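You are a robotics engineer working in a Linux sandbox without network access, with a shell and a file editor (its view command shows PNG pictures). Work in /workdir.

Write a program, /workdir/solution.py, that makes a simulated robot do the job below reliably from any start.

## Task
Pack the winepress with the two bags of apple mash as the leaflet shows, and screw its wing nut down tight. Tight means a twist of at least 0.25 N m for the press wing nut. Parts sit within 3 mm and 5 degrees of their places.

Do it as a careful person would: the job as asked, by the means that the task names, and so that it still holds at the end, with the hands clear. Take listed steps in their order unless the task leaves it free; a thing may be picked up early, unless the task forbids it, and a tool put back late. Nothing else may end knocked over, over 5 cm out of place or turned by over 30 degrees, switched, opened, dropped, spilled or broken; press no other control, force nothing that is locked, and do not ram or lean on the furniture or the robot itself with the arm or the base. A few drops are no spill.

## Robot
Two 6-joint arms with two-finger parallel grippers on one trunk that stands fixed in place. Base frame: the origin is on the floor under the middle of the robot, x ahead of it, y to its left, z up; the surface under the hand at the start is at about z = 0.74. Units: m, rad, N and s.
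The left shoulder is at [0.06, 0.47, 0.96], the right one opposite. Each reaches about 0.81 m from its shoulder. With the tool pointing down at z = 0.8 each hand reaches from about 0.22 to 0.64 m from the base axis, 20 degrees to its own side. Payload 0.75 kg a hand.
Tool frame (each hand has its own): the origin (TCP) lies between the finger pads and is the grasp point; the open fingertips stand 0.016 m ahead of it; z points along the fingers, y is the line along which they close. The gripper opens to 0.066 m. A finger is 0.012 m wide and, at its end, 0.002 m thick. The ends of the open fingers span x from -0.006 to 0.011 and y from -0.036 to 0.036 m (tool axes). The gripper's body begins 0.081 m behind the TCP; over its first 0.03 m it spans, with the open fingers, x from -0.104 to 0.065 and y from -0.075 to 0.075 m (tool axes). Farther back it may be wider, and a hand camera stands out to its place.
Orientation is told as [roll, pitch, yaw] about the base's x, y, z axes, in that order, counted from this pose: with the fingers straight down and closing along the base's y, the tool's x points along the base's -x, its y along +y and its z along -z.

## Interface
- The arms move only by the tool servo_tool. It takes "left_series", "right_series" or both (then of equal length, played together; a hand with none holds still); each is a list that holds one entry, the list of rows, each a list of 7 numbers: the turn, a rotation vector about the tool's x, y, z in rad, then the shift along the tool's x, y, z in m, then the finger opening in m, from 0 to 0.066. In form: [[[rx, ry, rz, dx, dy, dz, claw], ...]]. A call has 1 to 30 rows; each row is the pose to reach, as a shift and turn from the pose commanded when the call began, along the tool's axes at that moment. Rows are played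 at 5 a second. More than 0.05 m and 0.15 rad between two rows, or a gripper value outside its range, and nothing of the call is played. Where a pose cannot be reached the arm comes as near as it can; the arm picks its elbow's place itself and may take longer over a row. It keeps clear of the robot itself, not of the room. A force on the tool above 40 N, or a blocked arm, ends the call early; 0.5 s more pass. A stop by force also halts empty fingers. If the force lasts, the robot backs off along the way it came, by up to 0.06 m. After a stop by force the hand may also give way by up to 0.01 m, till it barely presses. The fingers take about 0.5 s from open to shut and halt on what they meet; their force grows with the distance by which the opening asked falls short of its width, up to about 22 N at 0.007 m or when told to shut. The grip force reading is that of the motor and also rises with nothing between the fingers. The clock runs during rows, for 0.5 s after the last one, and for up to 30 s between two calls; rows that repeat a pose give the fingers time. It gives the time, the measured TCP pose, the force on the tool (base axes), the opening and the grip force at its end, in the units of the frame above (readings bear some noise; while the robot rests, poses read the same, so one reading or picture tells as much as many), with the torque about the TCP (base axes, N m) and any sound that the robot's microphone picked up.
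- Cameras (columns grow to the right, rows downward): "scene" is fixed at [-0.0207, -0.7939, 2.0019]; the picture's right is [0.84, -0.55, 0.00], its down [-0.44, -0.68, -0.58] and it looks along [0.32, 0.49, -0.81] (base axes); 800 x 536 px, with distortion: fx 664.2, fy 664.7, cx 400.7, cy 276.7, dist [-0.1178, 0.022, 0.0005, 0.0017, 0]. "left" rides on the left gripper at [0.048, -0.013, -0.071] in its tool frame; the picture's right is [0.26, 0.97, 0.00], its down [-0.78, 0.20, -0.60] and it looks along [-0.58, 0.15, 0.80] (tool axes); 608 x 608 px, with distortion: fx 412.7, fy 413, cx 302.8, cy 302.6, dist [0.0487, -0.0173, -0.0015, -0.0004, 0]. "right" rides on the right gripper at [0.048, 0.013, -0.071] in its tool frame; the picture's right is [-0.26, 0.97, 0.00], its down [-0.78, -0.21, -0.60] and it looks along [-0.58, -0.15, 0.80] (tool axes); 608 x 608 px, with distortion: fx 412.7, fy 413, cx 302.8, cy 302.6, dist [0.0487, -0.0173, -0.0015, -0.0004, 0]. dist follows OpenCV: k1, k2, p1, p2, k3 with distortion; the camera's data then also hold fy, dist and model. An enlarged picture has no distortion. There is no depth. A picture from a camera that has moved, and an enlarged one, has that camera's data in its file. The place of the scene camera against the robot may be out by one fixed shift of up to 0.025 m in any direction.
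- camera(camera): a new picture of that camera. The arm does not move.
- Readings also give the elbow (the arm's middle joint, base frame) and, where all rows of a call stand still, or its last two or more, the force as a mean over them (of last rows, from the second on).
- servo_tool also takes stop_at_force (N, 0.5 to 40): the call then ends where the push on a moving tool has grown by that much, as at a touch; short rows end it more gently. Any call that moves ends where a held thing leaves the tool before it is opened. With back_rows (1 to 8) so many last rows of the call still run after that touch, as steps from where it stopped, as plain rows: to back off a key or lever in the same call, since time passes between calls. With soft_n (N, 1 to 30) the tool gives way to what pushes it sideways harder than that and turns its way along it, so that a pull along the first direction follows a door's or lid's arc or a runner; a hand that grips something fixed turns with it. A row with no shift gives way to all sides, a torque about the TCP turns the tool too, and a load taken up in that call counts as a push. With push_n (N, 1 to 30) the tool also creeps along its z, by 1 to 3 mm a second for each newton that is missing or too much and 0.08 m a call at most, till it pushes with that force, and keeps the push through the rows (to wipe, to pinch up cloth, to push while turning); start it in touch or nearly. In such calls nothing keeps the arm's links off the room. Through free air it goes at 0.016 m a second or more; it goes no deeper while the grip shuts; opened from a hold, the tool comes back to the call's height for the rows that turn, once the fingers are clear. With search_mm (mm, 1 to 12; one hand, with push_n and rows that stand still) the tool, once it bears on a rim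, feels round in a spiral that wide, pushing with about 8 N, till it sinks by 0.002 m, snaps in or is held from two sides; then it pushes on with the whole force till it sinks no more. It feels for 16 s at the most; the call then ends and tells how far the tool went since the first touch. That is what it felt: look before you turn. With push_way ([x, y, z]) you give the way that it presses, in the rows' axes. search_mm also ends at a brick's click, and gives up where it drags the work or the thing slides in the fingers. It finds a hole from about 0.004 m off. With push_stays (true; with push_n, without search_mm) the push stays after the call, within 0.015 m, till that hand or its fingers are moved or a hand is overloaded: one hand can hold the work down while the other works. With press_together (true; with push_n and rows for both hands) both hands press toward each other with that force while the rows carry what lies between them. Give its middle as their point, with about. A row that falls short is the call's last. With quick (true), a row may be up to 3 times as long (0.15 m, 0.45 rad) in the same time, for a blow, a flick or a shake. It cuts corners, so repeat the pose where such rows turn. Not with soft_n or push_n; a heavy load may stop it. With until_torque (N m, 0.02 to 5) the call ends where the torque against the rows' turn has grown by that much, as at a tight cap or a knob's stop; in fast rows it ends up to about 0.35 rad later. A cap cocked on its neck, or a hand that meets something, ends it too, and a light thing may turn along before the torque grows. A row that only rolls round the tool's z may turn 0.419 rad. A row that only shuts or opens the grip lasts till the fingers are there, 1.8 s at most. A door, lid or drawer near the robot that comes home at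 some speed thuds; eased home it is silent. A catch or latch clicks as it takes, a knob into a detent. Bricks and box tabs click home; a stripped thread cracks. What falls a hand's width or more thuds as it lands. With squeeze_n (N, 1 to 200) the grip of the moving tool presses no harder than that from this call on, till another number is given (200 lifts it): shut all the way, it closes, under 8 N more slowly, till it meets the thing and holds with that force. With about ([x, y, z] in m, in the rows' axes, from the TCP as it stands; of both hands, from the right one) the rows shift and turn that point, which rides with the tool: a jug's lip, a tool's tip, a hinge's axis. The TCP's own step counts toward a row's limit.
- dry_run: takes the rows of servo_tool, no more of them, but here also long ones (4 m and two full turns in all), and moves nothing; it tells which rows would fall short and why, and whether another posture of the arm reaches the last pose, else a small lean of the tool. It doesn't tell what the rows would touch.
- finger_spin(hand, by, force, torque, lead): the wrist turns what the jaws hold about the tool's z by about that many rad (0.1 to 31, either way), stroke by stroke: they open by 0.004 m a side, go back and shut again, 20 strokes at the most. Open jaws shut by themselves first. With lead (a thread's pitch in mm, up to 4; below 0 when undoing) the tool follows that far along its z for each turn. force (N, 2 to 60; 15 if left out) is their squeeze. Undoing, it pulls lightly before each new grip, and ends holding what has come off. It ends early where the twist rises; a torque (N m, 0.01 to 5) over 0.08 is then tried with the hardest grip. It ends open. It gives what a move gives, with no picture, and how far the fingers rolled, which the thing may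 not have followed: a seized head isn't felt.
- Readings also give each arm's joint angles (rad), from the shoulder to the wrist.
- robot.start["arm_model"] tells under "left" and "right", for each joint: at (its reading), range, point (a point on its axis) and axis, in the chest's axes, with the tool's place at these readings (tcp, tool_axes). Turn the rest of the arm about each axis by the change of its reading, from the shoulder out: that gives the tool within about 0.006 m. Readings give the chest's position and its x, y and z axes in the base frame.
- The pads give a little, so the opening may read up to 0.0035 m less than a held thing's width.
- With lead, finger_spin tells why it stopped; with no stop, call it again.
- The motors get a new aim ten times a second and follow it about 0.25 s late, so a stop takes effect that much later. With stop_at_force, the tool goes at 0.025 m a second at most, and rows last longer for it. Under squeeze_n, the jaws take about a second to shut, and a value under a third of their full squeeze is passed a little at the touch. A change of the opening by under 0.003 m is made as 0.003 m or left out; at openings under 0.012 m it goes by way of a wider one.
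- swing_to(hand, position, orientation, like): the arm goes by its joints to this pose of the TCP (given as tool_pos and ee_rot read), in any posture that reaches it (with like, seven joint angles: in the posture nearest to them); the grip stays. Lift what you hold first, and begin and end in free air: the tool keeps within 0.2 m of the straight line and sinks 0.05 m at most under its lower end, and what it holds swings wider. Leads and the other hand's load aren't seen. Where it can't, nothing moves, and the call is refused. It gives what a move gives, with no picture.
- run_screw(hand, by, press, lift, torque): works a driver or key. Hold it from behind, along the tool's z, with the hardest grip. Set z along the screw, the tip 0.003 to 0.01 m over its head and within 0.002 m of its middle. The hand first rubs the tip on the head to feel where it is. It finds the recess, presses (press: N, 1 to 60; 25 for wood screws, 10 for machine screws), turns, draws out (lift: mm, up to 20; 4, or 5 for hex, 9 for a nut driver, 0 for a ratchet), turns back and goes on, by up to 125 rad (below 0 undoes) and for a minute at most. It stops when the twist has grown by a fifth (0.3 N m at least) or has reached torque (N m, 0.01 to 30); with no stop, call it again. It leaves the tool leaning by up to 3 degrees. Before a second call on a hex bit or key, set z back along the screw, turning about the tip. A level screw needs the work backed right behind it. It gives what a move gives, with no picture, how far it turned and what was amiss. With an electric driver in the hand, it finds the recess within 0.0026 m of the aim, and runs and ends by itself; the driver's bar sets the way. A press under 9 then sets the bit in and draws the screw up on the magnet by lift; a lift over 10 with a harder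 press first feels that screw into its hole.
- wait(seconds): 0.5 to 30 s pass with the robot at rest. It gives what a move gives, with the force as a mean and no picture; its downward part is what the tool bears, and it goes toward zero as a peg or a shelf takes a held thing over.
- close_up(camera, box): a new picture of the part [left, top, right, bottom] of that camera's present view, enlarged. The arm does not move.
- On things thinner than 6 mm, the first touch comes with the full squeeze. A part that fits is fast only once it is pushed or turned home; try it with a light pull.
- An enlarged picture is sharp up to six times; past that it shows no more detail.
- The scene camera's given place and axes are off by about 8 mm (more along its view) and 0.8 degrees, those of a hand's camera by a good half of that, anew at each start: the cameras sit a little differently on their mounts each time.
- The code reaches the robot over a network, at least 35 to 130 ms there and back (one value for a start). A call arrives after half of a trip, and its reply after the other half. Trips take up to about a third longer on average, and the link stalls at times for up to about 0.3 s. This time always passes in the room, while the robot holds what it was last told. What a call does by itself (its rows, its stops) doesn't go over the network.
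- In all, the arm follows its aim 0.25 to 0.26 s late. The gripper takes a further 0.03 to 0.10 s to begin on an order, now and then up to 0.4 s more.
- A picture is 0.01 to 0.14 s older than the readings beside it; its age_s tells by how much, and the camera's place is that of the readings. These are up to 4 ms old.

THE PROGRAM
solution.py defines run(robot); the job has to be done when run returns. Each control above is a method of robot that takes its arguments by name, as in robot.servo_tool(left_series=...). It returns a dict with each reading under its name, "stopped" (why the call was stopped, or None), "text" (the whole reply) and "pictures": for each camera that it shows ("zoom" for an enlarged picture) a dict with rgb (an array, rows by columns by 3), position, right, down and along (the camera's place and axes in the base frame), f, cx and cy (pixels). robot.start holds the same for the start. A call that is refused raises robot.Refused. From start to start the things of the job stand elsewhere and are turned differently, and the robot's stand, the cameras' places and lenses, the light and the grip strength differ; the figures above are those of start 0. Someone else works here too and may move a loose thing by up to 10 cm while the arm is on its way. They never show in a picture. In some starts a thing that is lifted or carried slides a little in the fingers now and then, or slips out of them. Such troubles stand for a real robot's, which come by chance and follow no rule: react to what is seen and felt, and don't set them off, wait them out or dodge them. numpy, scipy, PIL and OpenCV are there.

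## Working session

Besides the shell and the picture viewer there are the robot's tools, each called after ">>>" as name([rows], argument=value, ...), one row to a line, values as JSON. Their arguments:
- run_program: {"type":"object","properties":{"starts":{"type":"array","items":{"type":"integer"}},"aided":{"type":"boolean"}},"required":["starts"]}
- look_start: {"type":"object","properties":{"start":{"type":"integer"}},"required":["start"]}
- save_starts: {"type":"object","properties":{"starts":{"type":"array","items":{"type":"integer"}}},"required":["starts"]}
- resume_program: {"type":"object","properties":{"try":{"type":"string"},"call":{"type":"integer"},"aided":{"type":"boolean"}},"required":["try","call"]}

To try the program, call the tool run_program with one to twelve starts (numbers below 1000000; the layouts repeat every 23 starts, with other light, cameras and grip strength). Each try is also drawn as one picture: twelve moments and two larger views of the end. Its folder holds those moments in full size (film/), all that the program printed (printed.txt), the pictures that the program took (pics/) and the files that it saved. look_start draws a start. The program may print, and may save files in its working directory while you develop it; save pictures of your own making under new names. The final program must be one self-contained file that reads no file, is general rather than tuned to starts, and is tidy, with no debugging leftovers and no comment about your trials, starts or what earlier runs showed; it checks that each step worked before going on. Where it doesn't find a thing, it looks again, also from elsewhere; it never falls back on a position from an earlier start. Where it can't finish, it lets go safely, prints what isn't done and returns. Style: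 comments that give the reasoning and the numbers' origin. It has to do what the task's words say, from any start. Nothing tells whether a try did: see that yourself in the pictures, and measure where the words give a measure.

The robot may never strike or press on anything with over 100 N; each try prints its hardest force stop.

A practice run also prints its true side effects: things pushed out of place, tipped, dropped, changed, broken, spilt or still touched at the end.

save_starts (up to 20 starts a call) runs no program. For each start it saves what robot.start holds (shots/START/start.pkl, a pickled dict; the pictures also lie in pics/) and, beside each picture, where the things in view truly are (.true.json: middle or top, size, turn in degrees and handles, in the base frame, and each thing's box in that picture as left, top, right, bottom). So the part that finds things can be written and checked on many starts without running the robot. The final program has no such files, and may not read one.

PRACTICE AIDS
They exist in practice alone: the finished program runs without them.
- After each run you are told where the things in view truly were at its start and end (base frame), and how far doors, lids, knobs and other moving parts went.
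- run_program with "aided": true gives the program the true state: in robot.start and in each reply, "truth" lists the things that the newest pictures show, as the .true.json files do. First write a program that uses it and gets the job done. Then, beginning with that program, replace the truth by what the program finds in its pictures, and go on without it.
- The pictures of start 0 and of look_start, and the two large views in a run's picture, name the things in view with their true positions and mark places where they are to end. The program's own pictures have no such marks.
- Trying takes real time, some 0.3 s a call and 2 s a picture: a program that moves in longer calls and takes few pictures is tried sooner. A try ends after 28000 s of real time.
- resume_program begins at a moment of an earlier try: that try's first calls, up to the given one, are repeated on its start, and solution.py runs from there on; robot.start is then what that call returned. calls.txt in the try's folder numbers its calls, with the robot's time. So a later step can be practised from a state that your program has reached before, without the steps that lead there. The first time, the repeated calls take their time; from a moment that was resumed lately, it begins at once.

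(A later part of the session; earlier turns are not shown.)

```bash
cd /workdir && head -30 runs/046_start16103/log.txt | cut -c1-220; sed -n 245,365p dev/hook.py
```

```text
[9 10] Traceback (most recent call last):
  File "solution.py", line 3054, in run
    elif _RAW >= 16100: flip_over(robot)
                        ~~~~~~~~~^^^^^^^
  File "solution.py", line 2959, in flip_over
    b = Bench(robot); b.set_up(); P = _D.packer = Packer(b); kind = BOARDS
                      ~~~~~~~~^^
  File "solution.py", line 2755, in wrapped
    r = orig(*a, **k); f(r, *a, **k); return r
  File "solution.py", line 1926, in set_up
    self.area = table_area(view)
                ~~~~~~~~~~^^^^^^
  File "solution.py", line 775, in table_area
    return np.percentile(spots[:, :2], (0.1, 99.9), axis=0).T.ravel()
           ~~~~~~~~~~~~~^^^^^^^^^^^^^^^^^^^^^^^^^^^^^^^^^^^
    return _quantile_unchecked(
        a, q, axis, out, overwrite_input, method, keepdims, weights)
    return _ureduce(a,
                    func=_quantile_ureduce_func,
    ...<5 lines>...
                    overwrite_input=overwrite_input,
                    method=method)
    r = func(a, **kwargs)
    result = _quantile(arr,
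                       quantiles=q,
    ...<2 lines>...
            if not s.offer: break
            arm, tools, travel = s.offer; up, at = t.pose[2, 0], t.middle; end = np.sign(t.pose[:3, 2] @ travel); _D.strokes = []
            s.carry_out(); b.survey()
            if len(tools) > 4:
                new = min(bags(), key=lambda u: norm(u.middle - at)); n += 1; z = tools[1][:3, 2]; f = unit(travel); rad = unit((at - arm.base[:3, 3]) * (1, 1, 0))
                note('TRIAL up %.0f end %.0f edge %.0f F %d fork %.0f drop %d quick %d radial %.1f lean %.0f side %.0f Fz %.0f moved %.0f %.0f -> %s' % (up, end, EDGE / MM, PRESSURE, FORK / MM, drop, quick, f @ rad, np.arcsin(z @ f) / DEG, np.arcsin(z @ np.cross(UP, f)) / DEG, _D.strokes[0], (new.middle - at) @ f / MM, (new.middle - at) @ np.cross(UP, f) / MM, 'STANDS' if new.upright else 'lies %.0f' % new.pose[2, 0]))
        except Trouble:
            try: P.recover()
            except Trouble: pass
def flip_over(robot):
    b = Bench(robot); b.set_up(); P = _D.packer = Packer(b); kind = BOARDS
    try:
        P.planner = Planner(b, [t for t in b.things if t.kind is kind], b.steps[3])
        offer = P.planner.pick(0); P.take(*offer); P.planner.endings = []; arm = offer[0]
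        usual, lean = kind.usual, leaning
        kind.usual = (kind.grasps[:, 2, 2] > 0.85) & kind.true; globals()['leaning'] = lambda tools, most: np.zeros(len(tools))
        try: m = P.planner.meeting(arm)
        finally: kind.usual = usual; globals()['leaning'] = lean
        note('FLIP meeting', m and m[0][:3, 3])
        if m: P.hand_over(arm, *m); note('FLIP', P.set_down(arm.twin, [(about(0, np.pi), np.eye(4))]))
        P.recover()
    except Trouble: P.recover()
    checkpoint(P)
    try: P.pack()
    except Trouble as e: print('Stopping', e)
    P.stand_back(); P.report()
def finish_exp(P):
    k = 1 - (_START // 2300) % 2; P.bench.steps = P.bench.steps[k:k + 1]; P.twist = 1; _D.moves_left = 9 if k else 4
    try: P.pack()
    except Trouble as e: print('Stopping', e)
_next = Packer.next_move
def _nm(p):
    _D.moves_left = getattr(_D, 'moves_left', 999) - 1
    return _D.moves_left >= 0 and _next(p)
Packer.next_move = _nm
@after(Shove, '__init__')
def _(r, s, b, t): note('SHOVE', t.kind.name, t.middle, s.offer and (s.offer[0].name, 'travel', s.offer[2], 'z', s.offer[1][1][:3, 2], 'n', len(s.offer[1])))
_carry = Shove.carry_out
def _co(s):
    arm = s.offer[0]; fo = Arm.follow
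    def stepwise(a, path, pace=0.8, free=True, **k):
        if free: return fo(a, path, pace, free, **k)
        fo(a, path, pace, free, **k); _D.strokes = getattr(_D, 'strokes', []) + [a.force[2]]
    Arm.follow = stepwise
    try: _carry(s)
    finally: Arm.follow = fo; note('SHOVED', arm.force)
Shove.carry_out = _co
# ---- checkpoints
import io
def _globals():
    g = {}
    for k, v in list(globals().items()):
        if isinstance(v, (Shape, Kind)): g[k] = v
        if isinstance(v, type) and k[0] != '_': g[k] = v
    return g
def checkpoint(obj): _dump('state_%d.pkl' % _D.calls, obj); note('checkpoint', _D.calls)
def _dump(path, obj):
    names = {id(v): k for k, v in _globals().items()}
    class P(pickle.Pickler):
        def persistent_id(s, o): return 'robot' if isinstance(o, _Robot) else 'Planner' if isinstance(o, Planner) else names.get(id(o))
    with open(path, 'wb') as f: P(f).dump(obj)
def restore(path, robot):
    r = _Robot(robot); g = _globals()
    class U(pickle.Unpickler):
        def persistent_load(s, k): return r if k == 'robot' else g[k]
    _D.calls = int(path.split('_')[-1][:-4])
    o = U(open(path, 'rb')).load(); _D.bench = o[0] if isinstance(o, tuple) else getattr(o, 'bench', o)
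    for a in _D.bench.arms: a.__dict__.setdefault('watching', False); a.__dict__.setdefault('retreat', [a.parked]); a.twin = _D.bench.other(a)
    _D.bench.__dict__.setdefault('lost', [])
    if isinstance(o, Packer): o.__dict__.setdefault('failures', 0)
    for t in _D.bench.things: t.__dict__.setdefault('inspected', t.pose); t.__dict__.setdefault('fumbles', 0); t.__dict__.setdefault('creep', np.zeros(3))
    for p in sum(getattr(_D.bench, 'steps', []), []): p.lead = p.lead if np.ndim(p.lead) else np.array([0, 1.5 * MM, 1.5 * DEG]) * (p.lead > 0)
    return o
_D.views = []
@after(Bench, 'look')
def _(view, b, arm, spot):
    _D.views.append(dict(call=_D.calls, arm=arm.name, q=arm.q.copy(), tool=inv(arm.fix) @ arm.tool(), mount=arm.mount, width=arm.width, view=view.camera, load=arm.load and arm.load.kind.name, grip=arm.grip, truth=_D.truth, other=b.other(arm).q.copy(),
                         press=getattr(getattr(b, 'press', 0), 'pose', 0), things=[(t.kind.name, t.pose, bool(t.place), t is arm.load) for t in b.things]))
def dump_views():
    pickle.dump(_D.moves, open('moves.pkl', 'wb'))
    for v in _D.views: v['view'] = getattr(v['view'], 'pose', v['view'])
    pickle.dump((_D.views, [(a.errors, a.given_mount, a.sightings) for a in _D.bench.arms]), open('views.pkl', 'wb'))
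@after(Packer, 'next_move')
def _(r, p, *a): checkpoint(p)
@after(Packer, 'recover')
def _(r, p, *a): checkpoint(p)
@after(Packer, '__init__')
def _(r, p, *a): _D.packer = p; checkpoint(p)
_spot = Bench.spot_press
def _sp(b, evidence):
    global PLAIN_MATCH
    found = evidence.matches(PRESS, tries=3); note('press scores', [round(f[0], 2) for f in found])
    if not 13800 <= _RAW < 16100: return _spot(b, evidence)
    evidence.matches, keep = (lambda *a, **k: [(0.1, f[1]) for f in found] if _RAW % 2 else []), evidence.matches
    try: at = _spot(b, evidence); note('SPOTTED', at[:3, 3], yaw_of(at) / DEG, 'scene', found[0][1][:3, 3], yaw_of(found[0][1]) / DEG); return at
    finally: evidence.matches = keep
Bench.spot_press = _sp
_run = run
def run(robot):
    try:
        if robot.start.get('t', 0) > 1:
            P = _D.packer = restore(open('/workdir/dev/resume.txt').read().strip(), robot)
            try: finish_exp(P) if _START >= 6900 else P.pack()
            except Trouble as e: print('Stopping', e)
            P.stand_back(); P.report()
        elif _RAW >= 16100: flip_over(robot)
        elif _RAW >= 13800: Bench(robot).set_up()
        elif _START >= 11500: tip_sweep(robot)
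        elif _START >= 6900: lay_out(robot)
        elif _START >= 4600: drop_all(robot)
        else: _run(robot)
        b = _D.bench; b.overview(); seen = list(_D.truth)
        for v in reversed(_D.views):
            seen += [t for t in v['truth'] if not any(t['name'] == u['name'] and norm(np.subtract(t['centre'], u['centre'])) < .012 for u in seen)]
        _D.truth = seen
        if seen: note('FINAL', ' '.join(t.kind.name[:3] + _true_dev(t, t.place.target(t.place.nearest_turn(t.pose))).replace('.0', '') for t in b.things if t.place))
    except Exception: note(traceback.format_exc())
    dump_views(); note('done real %.0f cpu %.0f' % (time.time() - _D.t0, time.process_time()))
```

```bash
cd /workdir && cat src/80_job.py
```

```text
# ---------------------------------------------------------------- the job

def squared_up(lay, grasp):
    """How a part that lay so between the open fingers lies once they have shut on the site of this
    grasp: centred between the pads and turned flat against them."""
    site, across = apply(lay @ grasp, PAD), lay[:3, :3] @ unit(grasp[:3, 1] * (1, 1, 0))
    return pose(site * (1, 0, 1), turn(np.cross(across, (0, 1, 0)))) @ pose(-site) @ lay


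def lined_up(thing, target):
    """The pose of a part once it is slid and turned to stand over a target; height and tilt stay."""
    now, then = (flat(*apply(at, thing.shape.middle * (1, 1, 0))[:2], 0, yaw_of(at)) for at in (thing.pose, target))
    return then @ inv(now) @ thing.pose


class Packer:
    """Brings the parts to their places, one at a time."""

    def __init__(self, bench):
        self.bench, self.twist = bench, None
        self.planner = self.errand = None
        self.detours = self.failures = 0        # since a part was last put in its place

    # -- one part

    def grasp(self, arm, thing, k):
        """Close in on a part, looking at it three times, and shut the fingers. Returns how it lies in the hand."""
        bench, kind = self.bench, thing.kind
        grasp, width = kind.grasps[k], kind.widths[k]

        def look():
            return bench.views_of_press(arm, thing) if thing.place else [bench.look(arm, thing.middle)]

        roomy = reach_gap(bench.room(arm, [thing], alone=False), kind, thing.pose, grasp, width + ROOMY) > 4 * MM
        arm.opening = min(width + (ROOMY if roomy else NARROW + 2 * MM), WIDE_OPEN)
        bench.travel(arm, arm.joints(backed(thing.pose @ grasp, LOOK)))
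        views = []
        for ahead, across in ((32 * MM, 7), (0, 3)):
            views += look()
            bench.locate(thing, views, across)
            arm.slide_to(backed(thing.pose @ grasp, ahead), within=1.2 * MM)
        bench.locate(thing, views + look(), 2)
        if norm(step_of(inv(thing.pose @ grasp) @ arm.tool())[:3]) > 1.5 * MM:
            arm.slide_to(thing.pose @ grasp, within=1.2 * MM)
        if arm.force[2] > BEARING:              # fingertips that stand on the table would dig in as they shut
            arm.slide_to(shifted(arm.tool(), 1.5 * MM * UP), 0.15, free=False)
        arm.set_fingers(0)
        if not -8 * MM < arm.width - width < 3 * MM or arm.width < EMPTY:
            thing.fumbles += 1
            raise Trouble(f"the fingers closed to {arm.width / MM:.0f} mm on the {kind.name}")
        lay = squared_up(inv(arm.tool()) @ thing.pose, grasp)
        # Which way up a fallen block lies, 22 or 24 mm wide, the fingers tell better than pictures.
        if kind is BLOCKS and kind.true[k] and (arm.width > 21.9 * MM) != (width > 23 * MM):
            lay = lay @ pose(BLOCK.middle, about(0, np.pi / 2)) @ pose(-BLOCK.middle)
        return lay

    def hold(self, arm, thing, lay):
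        arm.load, arm.grip, arm.gripped, arm.grip_seen = thing, lay, lay, 0.85
        self.errand, thing.place = thing.place, None

    def check_load(self, arm):
        """A dark part may not stand out between the black fingers, so look again from higher up. A pin
        may not show even then; the fingers feel it, and two cameras will see it over the press."""
        for _ in range(3):
            if self.bench.see_load(arm, [self.bench.look(arm, arm.tool()[:3, 3])]):
                return
            arm.slide_to(shifted(arm.tool(arm.goal), 12 * MM * UP), 0.2)
        if arm.load.kind is not PINS or arm.width < EMPTY:
            raise Trouble(f"the {arm.load.kind.name} does not lie in the hand as it should")

    def take(self, arm, k, thing):
        self.bench.park(arm.twin)
        self.hold(arm, thing, self.grasp(arm, thing, k))
        # At full stretch the part's weight and the shoulder's friction together read like a touch.
        arm.slide_to(shifted(arm.tool(arm.goal), lift_of(thing.kind) * UP), 0.2, within=6 * MM, bearing=2 * BEARING)
        self.check_load(arm)

    def hand_over(self, giver, at, k):
        bench, taker = self.bench, giver.twin
        bench.travel(giver, giver.joints(at @ inv(giver.grip)))
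        self.check_load(giver)
        lay = self.grasp(taker, giver.load, k)
        self.hold(taker, self.let_go(giver, NARROW), lay)
        giver.slide_to(backed(giver.tool(giver.goal), LOOK), 0.25)
        self.check_load(taker)
        bench.park(giver)

    def guide(self, arm, target, within):
        """Bring the held part to a pose, correcting by what the cameras see there. Returns False
        if it has shifted in the fingers, as it does when it catches on something."""
        grip = arm.grip
        for _ in range(3):
            arm.slide_to(target @ inv(arm.grip), 0.2, within=0.7 * within)
            self.bench.see_load(arm, self.bench.views_of_press(arm))
            if offset(arm.load.shape, grip, arm.grip) > 4 * MM:
                return False
            if offset(arm.load.shape, arm.load.pose, lined_up(arm.load, target)) < within:
                break
        return True

    def entry(self, place, target):
        """Pins and boards have to find their way into the basket halves as these really stand."""
        middle, baskets = apply(target, place.kind.shape.middle), [t for t in self.bench.things if t.place and t.kind is BASKETS]
        if len(baskets) < 2 or place.kind not in (PINS, BOARDS):
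            return target
        drifts = np.array([apply(t.pose @ inv(t.place.frame), middle) - middle for t in baskets]) * (1, 1, 0)
        skew = np.cross([t.place.frame[:3, 0] for t in baskets], drifts).sum(0) / (2 * SOCKET[0] * MM)
        return pose(middle + drifts.mean(0), turn(skew * (place.kind is PINS))) @ pose(-middle) @ target

    def lead_in(self, arm, place, turned_by, way):
        """Follow the way into a place, going back one stage whenever the part catches."""
        stage = 0
        for _ in range(len(way) + 6):
            smooth = self.guide(arm, self.entry(place, place.target(turned_by, *way[stage])), 1.0 * MM if stage else 2.5 * MM)
            stage = stage + 1 if smooth else max(stage - 1, 0)
            if stage == len(way):
                return
        raise Trouble(f"the {place.kind.name} keeps catching on its way in")

    def lower(self, arm, target):
        """Lower the held part by 5 mm at a time, which pushes it lightly, till it is held up. Returns whether
        it is home. A pin whose prongs are over half in sinks by itself, so there the fingers needn't get right down."""
        high = (arm.tool() @ arm.grip)[2, 3] - target[2, 3]
        for _ in range(8):
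            arm.slide_to(shifted(target, max(high - 5 * MM, -MM) * UP) @ inv(arm.grip), 0.15, free=False)
            before, high = high, (arm.tool() @ arm.grip)[2, 3] - target[2, 3]
            if before < 4 * MM or before - high < 2 * MM:
                break
        self.bench.see_load(arm, self.bench.views_of_press(arm))
        return arm.load.pose[2, 3] - target[2, 3] < (10 if arm.load.kind is PINS else 4.5) * MM

    def press_home(self, arm, target):
        """Where the part is held up, circle with a light push; if that doesn't sink it, ease it off and line it up anew."""
        angles = np.linspace(0, 4 * np.pi, 17)[1:]
        loops = np.c_[np.cos(angles), np.sin(angles), np.zeros(16)] * np.sin(angles / 4)[:, None]
        for radius in (2 * MM, 3 * MM, 3 * MM, 4 * MM):
            if self.lower(arm, target):
                return
            pushed = max(arm.load.pose[2, 3] - target[2, 3] - 4 * MM, -MM) * UP
            arm.follow(arm.joints(np.array([shifted(target, pushed + shift) for shift in radius * loops]) @ inv(arm.grip)), 0.04, free=False)
            if self.lower(arm, target):
                return
            self.guide(arm, shifted(target, (arm.load.pose[2, 3] - target[2, 3] + 3 * MM) * UP), 0.7 * MM)
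        raise Trouble(f"the {arm.load.kind.name} does not go home")

    def centre(self, arm, target):
        """Pressing home leaves a part a millimetre or two off. Ease it a hair off its seat and correct that."""
        load, height = arm.load, arm.load.pose[2, 3] + 1.5 * MM
        for _ in range(4):
            wanted = lined_up(load, target)
            if offset(load.shape, load.pose, wanted) < 0.9 * MM:
                return
            arm.slide_to(shifted(wanted, (height - wanted[2, 3]) * UP) @ inv(arm.grip), 0.15, within=0.7 * MM)
            self.bench.see_load(arm, self.bench.views_of_press(arm))

    def let_go(self, arm, spare):
        thing, arm.load = arm.load, None
        thing.expect(arm.tool() @ arm.grip)
        arm.set_fingers(arm.width + 2 * MM + spare)
        return thing

    def start_thread(self, arm, place, turned_by):
        """Give the nut up to a quarter turn. If the arm is stopped in that, the nut is on its thread all the same."""
        for twist in np.arange(1, 7) * 15 * DEG:
            tool = place.target(turned_by - twist, 0, -3 * MM) @ inv(arm.grip)
            if arm.line(tool) is None or arm.line(backed(tool, LOOK), tool) is None:
                return
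            try:
                arm.slide_to(tool, free=False)
            except Trouble:
                return arm.anchor()

    def put(self, arm, place, turned_by):
        bench, kind, way = self.bench, place.kind, place.kind.way
        if self.errand is place:                # it was only lifted off its seat, to be put in anew
            way = [(0, lift_of(kind)), way[-1]]
        else:
            bench.travel(arm, arm.joints(place.target(turned_by, *way[0]) @ inv(arm.grip)))
        arm.load.expect(arm.tool() @ arm.grip)
        bench.watch(arm, np.array([place.target(turned_by, out, up) for out, up in (*way, (0, 0))]))
        bench.see_load(arm, bench.views_of_press(arm))
        self.lead_in(arm, place, turned_by, way)
        self.press_home(arm, self.entry(place, place.target(turned_by)))
        if kind is NUTS:
            self.start_thread(arm, place, turned_by)
        else:
            self.centre(arm, place.target(turned_by))
        self.leave(arm, place)
        self.detours = self.failures = 0

    def set_straight(self, arm, k, thing):
        """Slide a part that rests a little off its place. If it crept as it was let go after an
        earlier such try, it will do so again, so aim off by most of that."""
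        bench, place = self.bench, thing.place
        bench.park(arm.twin)
        self.hold(arm, thing, self.grasp(arm, thing, k))
        bench.watch(arm, thing.pose[None])
        bench.see_load(arm, bench.views_of_press(arm))
        self.centre(arm, shifted(place.target(place.nearest_turn(thing.pose)), -0.8 * thing.creep))
        held_at = thing.middle
        self.leave(arm, place)
        thing.creep = np.clip(thing.middle - held_at, -2 * MM, 2 * MM) * (1, 1, 0)

    def leave(self, arm, place):
        thing, views = self.let_go(arm, NARROW), []
        thing.place, thing.inspected, thing.resting, thing.checked = place, thing.pose, False, False
        thing.times_put += 1
        for back in (30 * MM, 40 * MM):
            arm.slide_to(backed(arm.tool(arm.goal), back), 0.25)
            views += self.bench.views_of_press(arm, thing)
        if not self.bench.inspect(thing, views):
            raise Trouble(f"the {thing.kind.name} is not seen in its place")

    def set_down(self, arm, rests):
        """Set the load down on the table in the first of these ways that can be done, if any."""
        bench, spots = self.bench, ((self.planner.stopover(arm, *rest), rest[1]) for rest in rests)
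        at, fall = next((spot for spot in spots if spot[0] is not None), (None, None))
        if at is None:
            return False
        bench.travel(arm, arm.joints(shifted(at, LIFT * UP) @ inv(arm.grip)))
        bench.see_load(arm, [bench.look(arm, at[:3, 3])])
        arm.slide_to(shifted(at, 3 * MM * UP) @ inv(arm.grip), 0.2, within=2 * MM)
        arm.slide_to(shifted(at, -2 * MM * UP) @ inv(arm.grip), 0.15, free=False)
        thing = self.let_go(arm, ROOMY - 2 * MM)
        thing.expect(at @ fall)
        arm.slide_to(backed(arm.tool(arm.goal), LOOK))
        if thing.upright and thing.kind is not PINS:
            bench.locate(thing, [bench.look(arm, thing.middle)], 4)
        else:
            bench.lose(thing)                   # it may have settled any way
        return True

    def deliver(self, arm):
        """Put the load in its place. If this hand can't, set it down for a better grasp or pass it on."""
        for _ in range(3):
            offer = self.planner.place(arm)
            if offer:
                return self.put(arm, *offer)
            self.detours += 1
            if self.set_down(arm, arm.load.kind.rests):
                return None
            offer = self.planner.meeting(arm)
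            if offer is None:
                break
            self.hand_over(arm, *offer)
            arm = arm.twin
        raise Trouble(f"the {arm.load.kind.name} can't be brought to its place as it is held")

    def choose(self, things, places, limit):
        wasted = self.failures + max(self.detours - 2, 0)
        self.planner = Planner(self.bench, things, places, np.clip(2 * (wasted - 1), 0, 5))
        return self.planner.pick(limit)

    def shove(self, things):
        """Shove the first of these that a hand gets at. Returns whether there was one."""
        shoves = (Shove(self.bench, thing) for thing in things if not thing.place)
        shove = next((shove for shove in shoves if shove.offer), None)
        if shove:
            shove.carry_out()
        return shove is not None

    def bring_one(self, places):
        kind = places[0].kind
        things = [t for t in self.bench.things if t.kind is kind and t.place in (None, *places)]
        if not things:
            raise Trouble(f"no {kind.name} is in sight")
        if self.shove(t for t in things if t.fumbles > 2):
            return
        offer = self.choose(things, places, np.inf if self.detours else 7.5)
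        if offer and offer[2].slides_home:
            self.set_straight(*offer)
        elif offer:
            self.take(*offer)
            self.deliver(offer[0])
        elif not self.shove(things):
            raise Trouble(f"no hand gets at a {kind.name}")

    def take_off(self, thing):
        """Take a part out of the press again, the way it went in, and set it down."""
        place, turned_by = thing.place, thing.place.nearest_turn(thing.pose)
        if thing.kind is NUTS:
            self.twist = None
            Crank(self.bench, thing, -1).undo(place.frame[2, 3] + PITCH)
        offer = self.choose([thing], [place], 0)
        if offer is None:
            raise Trouble(f"no grasp gets the {thing.kind.name} out again")
        self.take(*offer)
        arm = offer[0]
        for out, up in (stage for stage in thing.kind.way[::-1] if stage[1] >= lift_of(thing.kind)):
            arm.slide_to(shifted(arm.tool(arm.goal), (place.target(turned_by, out, up) - thing.pose)[:3, 3]), 0.2)
            thing.expect(arm.tool(arm.goal) @ arm.grip)
        self.unload(arm)

    # -- after a mishap

    def draw_back(self, arm):
        """Get an empty hand clear of whatever it may be near, and park it."""
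        if abs(arm.goal - arm.parked).max() > 0.1:
            if arm.width > EMPTY:
                arm.set_fingers(max(arm.opening, arm.width + NARROW))
            back = arm.line(backed(arm.tool(), 50 * MM))
            if back is not None:
                arm.follow(back[1:], 0.3)
            self.bench.park(arm)

    def unload(self, arm):
        """Lift the load clear and set it down: as it should rest, else as it hangs, else with the hand more upright."""
        raised = arm.line(shifted(arm.tool(), lift_of(arm.load.kind) * UP))
        if raised is not None:
            arm.follow(raised[1:], 0.2)
        self.bench.see_load(arm, [self.bench.look(arm, arm.tool()[:3, 3])])
        fingers = arm.tool()[:3, 2]
        righting = unit(np.cross(UP, fingers)) * np.arccos(-fingers[2])
        hanging = [(turn(share * righting) @ arm.load.pose[:3, :3], np.eye(4)) for share in (0, 0.3, 0.6, 1)]
        if not self.set_down(arm, [*arm.load.kind.rests, *hanging]):
            raise Trouble(f"there is no free spot for the {arm.load.kind.name}")

    def free_hands(self):
        bench = self.bench
        for arm in bench.arms:
            if not arm.anchored:
                bench.mishaps.append(arm.tool()[:3, 3])
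                arm.anchor()
            if arm.load:
                arm.set_fingers(0)
                if arm.width < EMPTY:
                    bench.lose(self.let_go(arm, 0))
        for arm in sorted(bench.arms, key=lambda arm: arm.load is not None):
            if arm.load:
                self.unload(arm)
            self.draw_back(arm)

    def recover(self):
        self.free_hands()
        self.bench.survey()

    # -- the whole job

    def above(self, place):
        """The parts that later steps have put in, the last step's first."""
        index = next(index for index, step in enumerate(self.bench.steps) if place in step)
        return [t for step in self.bench.steps[:index:-1] for t in self.bench.things if t.place in step]

    def sits_well(self, thing):
        """A part is held to what the pictures' own error leaves of the tolerance; for a pin, which is small, that
        is less. A fresh one must also be within about half of it from its aim, since later steps may nudge it.
        The more lies on it and the more often it was put, the more is let pass."""
        above = self.above(thing.place)
        share = 0.7 if thing.kind is PINS else min(0.78 + 0.03 * len(above), 0.92)
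        if thing.place.miss(thing.inspected) > share + 0.03 * thing.times_put:
            return False
        covered = any(t.kind is not PINS for t in above)
        return covered or thing.resting and thing.place.miss(thing.pose, fresh=True) < 0.45 + 0.1 * thing.times_put

    def open_places(self):
        """Those of the first step that has any."""
        steps = ([p for p in step if not any(t.place is p and self.sits_well(t) for t in self.bench.things)] for step in self.bench.steps)
        return next(filter(None, steps), [])

    def screw_down(self):
        for thing in self.bench.things:
            thing.checked = False
        self.twist = Crank(self.bench, next(t for t in self.bench.things if t.kind is NUTS), 1).screw_down()

    def see_to(self, places):
        """Pins are always within reach, and they leave a basket half play enough to slide it.
        Anything else that lies on a faulty part has to come off first."""
        kind, above = places[0].kind, self.above(places[0])
        slight = all(any(t.place is p and t.slides_home and t.times_put < 4 for t in self.bench.things) for p in places)
        if not above or kind is PINS or slight and kind is BASKETS and above[0].kind is PINS:
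            self.bring_one(places)
        else:
            self.take_off(above[0])

    def check(self):
        """Measure what is in the press. One look may misjudge a part that is mostly hidden,
        so a new fault counts only when a second look bears it out."""
        bench = self.bench
        sound = {t: (t.pose, t.inspected, t.resting) for t in bench.things if t.place and self.sits_well(t)}
        bench.check_press()
        doubtful = [t for t in sound if t in bench.things and not self.sits_well(t)]
        for thing in doubtful:
            at, thing.inspected, thing.resting = sound[thing]
            thing.expect(at)
        if doubtful:
            bench.check_press()

    def next_move(self):
        """Do what comes next, but first find what is lost and check each step that seems finished.
        Returns whether there was anything left to do."""
        bench = self.bench
        if bench.mishaps or any(map(bench.missing, KINDS)) or not bench.undisturbed():
            bench.survey()
        places = self.open_places()
        step = next((step for step in bench.steps if places and places[0] in step), [])
        if any(t.place and not t.checked and t.place not in step and t.kind is not NUTS for t in bench.things):
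            self.check()
        elif places:
            self.see_to(places)
        elif self.twist:
            return False
        else:
            self.screw_down()
        return True

    def pack(self):
        """Make move after move, putting things in order after each mishap, for as long as there is hope."""
        shaken, most, moves = False, 0, 0
        while moves < 45:
            placed = sum(thing.place is not None for thing in self.bench.things)
            moves, most = (0, placed) if placed > most else (moves + 1, most)
            try:
                if shaken:
                    self.recover()
                elif not self.next_move():
                    return
                shaken = False
            except SETBACKS as trouble:
                print(f"Trying again: {trouble}.")
                shaken, self.failures = True, self.failures + 1
        raise Trouble("it did not work out after many tries")

    def stand_back(self):
        for _ in range(3):
            try:
                return self.free_hands()
            except SETBACKS as trouble:
                print(f"Could not draw back: {trouble}.")

    def report(self):
        for places in self.bench.steps[:-1]:
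            for place in places:
                if not any(t.place is place and t.resting and place.miss(t.inspected) < 1 for t in self.bench.things):
                    print(f"Not done: a {place.kind.name} is not in its place.")
        print(f"The wing nut is tight, at about {self.twist:.2f} N m." if self.twist else "Not done: the wing nut is not tight.")


def run(robot):
    bench, packer = Bench(robot), None
    try:
        bench.set_up()
        packer = Packer(bench)
        packer.pack()
    except SETBACKS as trouble:
        print(f"Stopping: {trouble}.")
    if packer:
        packer.stand_back()
        packer.report()
    else:
        print("Not done: nothing has been packed.")
```

```bash
cd /workdir && cat src/45_search.py; ls runs/046_start16103/pics | head
```

```text
# ---------------------------------------------------------------- finding things anew

class Evidence:
    """What one view says for and against a thing of each colour standing within `area`
    (x0, x1, y0, y1). What the robot hides, or a known body accounts for, says nothing."""

    def __init__(self, view, known, area):
        self.view, self.top, self.area = view, area, area + np.array([0.02, -0.05, 0.05, -0.05])
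        origin = view.camera.pose[:3, 3]
        away = min(norm(view.on_level(view.centre, TABLE) - origin), 2 * (origin[2] - TABLE))
        self.stride = max(int(round(2 * MM * view.focal / away)), 1)
        self.cell = self.stride * away / view.focal
        self.like = np.dstack([shrunk(layer, self.stride) for layer in np.dsplit(colour_chances(view.rgb), 2)]) @ ALIKE
        self.account_for(known)

    def account_for(self, known):
        view, size = self.view, self.like.shape[:2]
        rays = view.rays(cell_middles(size, self.stride).reshape(-1, 2))
        depth, body, _, colour, _ = (x.reshape(*size, -1) for x in trace(known + view.hiders, view.camera.pose[:3, 3], rays))
        self.rays, self.depth = rays, np.where(body >= len(known), 0, depth).ravel()
        plain = np.where(colour == PAPER, 1 - self.like[..., GREEN, None], np.take_along_axis(self.like, colour, 2))
        plain = np.where(body >= len(known), 1, np.minimum(1.3 * plain, 1) * (body >= 0))[..., 0]
        self.open = 1 - ndimage.maximum_filter(plain, 3).astype(np.float32)
        ends = (view.camera.pose[:3, 3] + rays.reshape(*size, 3) * depth)[..., :2]
        self.on_top = ((ends > self.top[::2]) & (ends < self.top[1::2])).all(-1)

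    def matches(self, shape, period=2 * np.pi, tries=20):
        """The best few (score, pose) for a shape that stands upright on the table."""
        view, area, colours = self.view, self.area, np.unique(shape.colour)
        coarse = max(int(round(shape.radius / 30 / self.cell)), 1)
        stride, radius = coarse * self.stride, shape.radius / (coarse * self.cell)
        # Inside the outline the right colour counts 1, the bare table -1 and any other thing -0.4;
        # just outside it the table counts 1 and the thing's main colour -1.
        green, own = self.like[..., GREEN], self.like[..., shape.colour[0]]
        layers = [1.4 * self.like[..., c] - 0.6 * green - 0.4 for c in colours] + [green - own]
        layers = shrunk(np.dstack(layers) * self.open[..., None], coarse)
        spots = view.on_level(cell_middles(layers.shape[:2], stride), TABLE + shape.middle[2])
        within = ((spots[..., :2] > area[::2]) & (spots[..., :2] < area[1::2])).all(-1)
        crowd = cv2.GaussianBlur(shrunk(self.like[..., colours].max(-1) * self.open, coarse) * within, (0, 0), 0.25 * radius)
        peaks = (crowd == ndimage.maximum_filter(crowd, int(0.6 * radius) | 1)) & (crowd > 0.1) & within
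        found = []
        for spot in spots[peaks][np.argsort(-crowd[peaks])[:tries]]:
            yaws = np.arange(0, period, 15 * DEG)
            for reach in (0.7 * radius, 0.15 * radius):
                options = [self.slide(shape, pose(spot, about(2, yaw)) @ pose(-shape.middle), layers, stride, int(reach) + 1)
                           + (yaw,) for yaw in yaws]
                score, spot, yaw = max(options, key=lambda option: option[0])
                yaws = yaw + np.linspace(-10, 10, 5) * DEG
            if ((spot[:2] > area[::2]) & (spot[:2] < area[1::2])).all():
                found.append((score, pose(spot, about(2, yaw)) @ pose(-shape.middle)))
        return sorted(found, key=lambda match: -match[0])

    def slide(self, shape, at, layers, stride, reach):
        """Draw the shape at a pose and slide the drawing over the picture: best score and place."""
        view, centre = self.view, apply(at, shape.middle)
        outline = view.project(apply(at, shape.corners)) / stride
        low, high = np.floor(outline.min(0)).astype(int) - 3, np.ceil(outline.max(0)).astype(int) + 3
        if (high - low).max() > 200:
            return -1.0, centre
        grid = cell_middles((high - low)[::-1], stride) + low * stride
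        depth, piece, _ = shape.cast(apply(inv(at), view.camera.pose[:3, 3]), view.rays(grid.reshape(-1, 2)) @ at[:3, :3])
        labels = np.where(depth < np.inf, shape.colour[piece], -1).reshape(grid.shape[:2])
        inside = labels >= 0
        rim = ndimage.binary_dilation(inside, iterations=3) & ~inside
        drawing = np.dstack([0.6 * (labels == c) / max(inside.sum(), 1) for c in np.unique(shape.colour)]
                            + [0.4 * rim / max(rim.sum(), 1)])
        window = cv2.warpAffine(layers, np.c_[np.eye(2), reach - low], tuple(map(int, high - low + 2 * reach)),
                                flags=cv2.INTER_NEAREST)
        _, score, _, best = cv2.minMaxLoc(cv2.matchTemplate(window, drawing.astype(np.float32), cv2.TM_CCORR))
        return score, view.on_level(view.project(centre) + (np.array(best) - reach) * stride, centre[2])

    def stray(self, shape):
        """Per cell: how much it has of the shape's colours, and how much of that nothing known
        accounts for. Beyond the table there may be any colour."""
        own = self.like[..., np.unique(shape.colour)].max(-1)
        return own, own * self.open * self.on_top

    def leads(self, shape):
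        """Spots on the table where the most of a shape's colours is unaccounted for."""
        spots = self.view.on_level(cell_middles(self.open.shape, self.stride), TABLE + shape.half.min())
        within = ((spots[..., :2] > self.area[::2] - (0.015, 0)) & (spots[..., :2] < self.area[1::2])).all(-1)
        radius = shape.radius / self.cell
        crowd = cv2.GaussianBlur(self.stray(shape)[1] * within, (0, 0), 0.4 * radius)
        peaks = (crowd == ndimage.maximum_filter(crowd, int(2 * radius) | 1)) & (crowd > 0.08)
        return list(spots[peaks][np.argsort(-crowd[peaks])[:3]])

    def cover(self, shape, points):
        """For clouds [pose, point, xyz] of a shape: the area that each covers of its stray colours,
        less what it covers of other colours."""
        view, (own, stray) = self.view, self.stray(shape)
        coarse = max(int(round(shape.radius / 9 / self.cell)), 1)
        gain = shrunk(stray - (1 - own), coarse)
        seen = (points - view.camera.pose[:3, 3].astype(np.float32)) @ view.camera.pose[:3, :3].astype(np.float32)
        u, v = np.moveaxis(view.flatten(seen) / (self.stride * coarse), -1, 0)
        shown = (u >= 0) & (u < gain.shape[1]) & (v >= 0) & (v < gain.shape[0])
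        u, v = u * shown, v * shown
        shown &= norm(seen) < self.depth[(v * coarse).astype(int) * own.shape[1] + (u * coarse).astype(int)] + 3 * MM
        cells = np.sort(np.where(shown, v.astype(int) * gain.shape[1] + u.astype(int), -1), 1)
        return (gain.ravel()[cells] * (np.diff(cells, prepend=-1) > 0)).sum(1) * (coarse * self.cell) ** 2


@lru_cache
def hull_faces(shape):
    """The faces that a shape can lie on: their outward normals, distances from its middle and shares of the area."""
    hull = ConvexHull(shape.corners - shape.middle)
    first, face = np.unique(hull.equations.round(4) + 0.0, axis=0, return_index=True, return_inverse=True)[1:]
    sizes = np.bincount(face.ravel(), norm(np.cross(*np.diff(hull.points[hull.simplices], axis=1).swapaxes(0, 1))))
    return hull.equations[first, :3], -hull.equations[first, 3], sizes / sizes.sum()


def tipping(down):
    """The least rotations that make these directions point down."""
    return Rotation.from_quat(np.concatenate([np.cross(down, -UP) + (1e-9, 0, 0), 1 - down[..., 2:]], -1))


def settled(shape, at):
    """A pose that is nearly that of lying on the table, made exactly so."""
    normals, heights, shares = hull_faces(shape)
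    face = (np.log(shares) + 50 * normals @ -at[2, :3]).argmax()
    if normals[face] @ -at[2, :3] < np.cos(20 * DEG) or apply(at, shape.corners)[:, 2].min() > TABLE + 12 * MM:
        return at
    rot = tipping(at[:3, :3] @ normals[face]).as_matrix() @ at[:3, :3]
    return pose((*apply(at, shape.middle)[:2], TABLE + heights[face]), rot) @ pose(-shape.middle)


def tumbled(shape, evidences, spot, chance):
    """Poses near a spot, in any attitude, at which a shape covers its stray colours in all the views.
    Thousands are tried at random, most of them lying on a face of the shape's hull, and the best
    are improved by ever smaller random steps."""
    cloud, (normals, depths, shares), seeds = shape.cloud(shape.radius / 9) - shape.middle, hull_faces(shape), []
    faces = chance.choice(len(shares), (len(evidences), 3000), p=shares)
    for evidence, heights in zip(evidences, depths[faces]):
        origin, rays = evidence.view.camera.pose[:3, 3], evidence.rays
        near = norm(origin + rays * evidence.depth[:, None] - spot) < 0.17
        odds = evidence.stray(shape)[1].ravel().astype(float) ** 3 * near + 1e-9
        cells = chance.choice(len(rays), len(heights), p=odds / odds.sum())
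        seeds.append(origin + rays[cells] * (evidence.depth[cells] - heights / np.maximum(-rays[cells, 2], 0.3))[:, None])
    middles = np.vstack(seeds) + chance.normal(0, 0.2 * shape.radius, (faces.size, 3)) * (1, 1, 0)
    level = tipping(unit(normals[faces.ravel()] + chance.normal(0, 0.6, middles.shape) * (chance.random((faces.size, 1)) < 0.3)))

    def rated(middles, rots):
        points = carry(pose(middles, rots.as_matrix()), cloud)
        sunk = np.maximum(TABLE - points[..., 2].min(1), 0)[:, None] * UP
        return sum(e.cover(shape, points + sunk[:, None].astype(np.float32)) for e in evidences), middles + sunk, rots

    scores, middles, rots = rated(middles, Rotation.from_rotvec(chance.uniform(0, 2 * np.pi, (len(middles), 1)) * UP) * level)
    best = np.argsort(-scores)[:40]
    for size in np.geomspace(0.5, 0.06, 16):
        parents = np.repeat(best, 24)
        steps = chance.normal(0, size, (len(parents), 6)) * chance.random((len(parents), 1))
        steps[::24] = 0
        scores, middles, rots = rated(middles[parents] + 0.4 * shape.radius * steps[:, :3], Rotation.from_rotvec(steps[:, 3:]) * rots[parents])
        best = scores.reshape(-1, 24).argmax(1) + np.arange(0, len(parents), 24)
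    best, found = best[np.argsort(-scores[best])], []
    for at in pose(middles[best], rots[best].as_matrix()) @ pose(-shape.middle):
        if all(offset(shape, at, other) > 0.4 * shape.radius for other in found):
            found.append(at)
    return found[:8]


def shrunk(image, stride):
    rows, columns = (n // stride for n in image.shape[:2])
    return cv2.resize(image[:rows * stride, :columns * stride], (columns, rows), interpolation=cv2.INTER_AREA)


def cell_middles(size, stride):
    return (np.dstack(np.indices(size)[::-1]) + 0.5) * stride - 0.5


def table_area(view):
    """The rectangle (x0, x1, y0, y1) that the green top covers."""
    green = ndimage.binary_opening(shrunk(colour_chances(view.rgb)[..., GREEN], 4) > 0.7, iterations=3)
    patches, _ = ndimage.label(green)
    sizes = np.bincount(patches.ravel())
    spots = view.on_level(cell_middles(green.shape, 4)[green & (sizes[patches] > 0.03 * green.sum())], TABLE)
    return np.percentile(spots[:, :2], (0.1, 99.9), axis=0).T.ravel()
000_left.json
000_left.png
000_right.json
000_right.png
000_scene.json
000_scene.png
006_scene.json
006_scene.png
007_zoom.json
007_zoom.png
```

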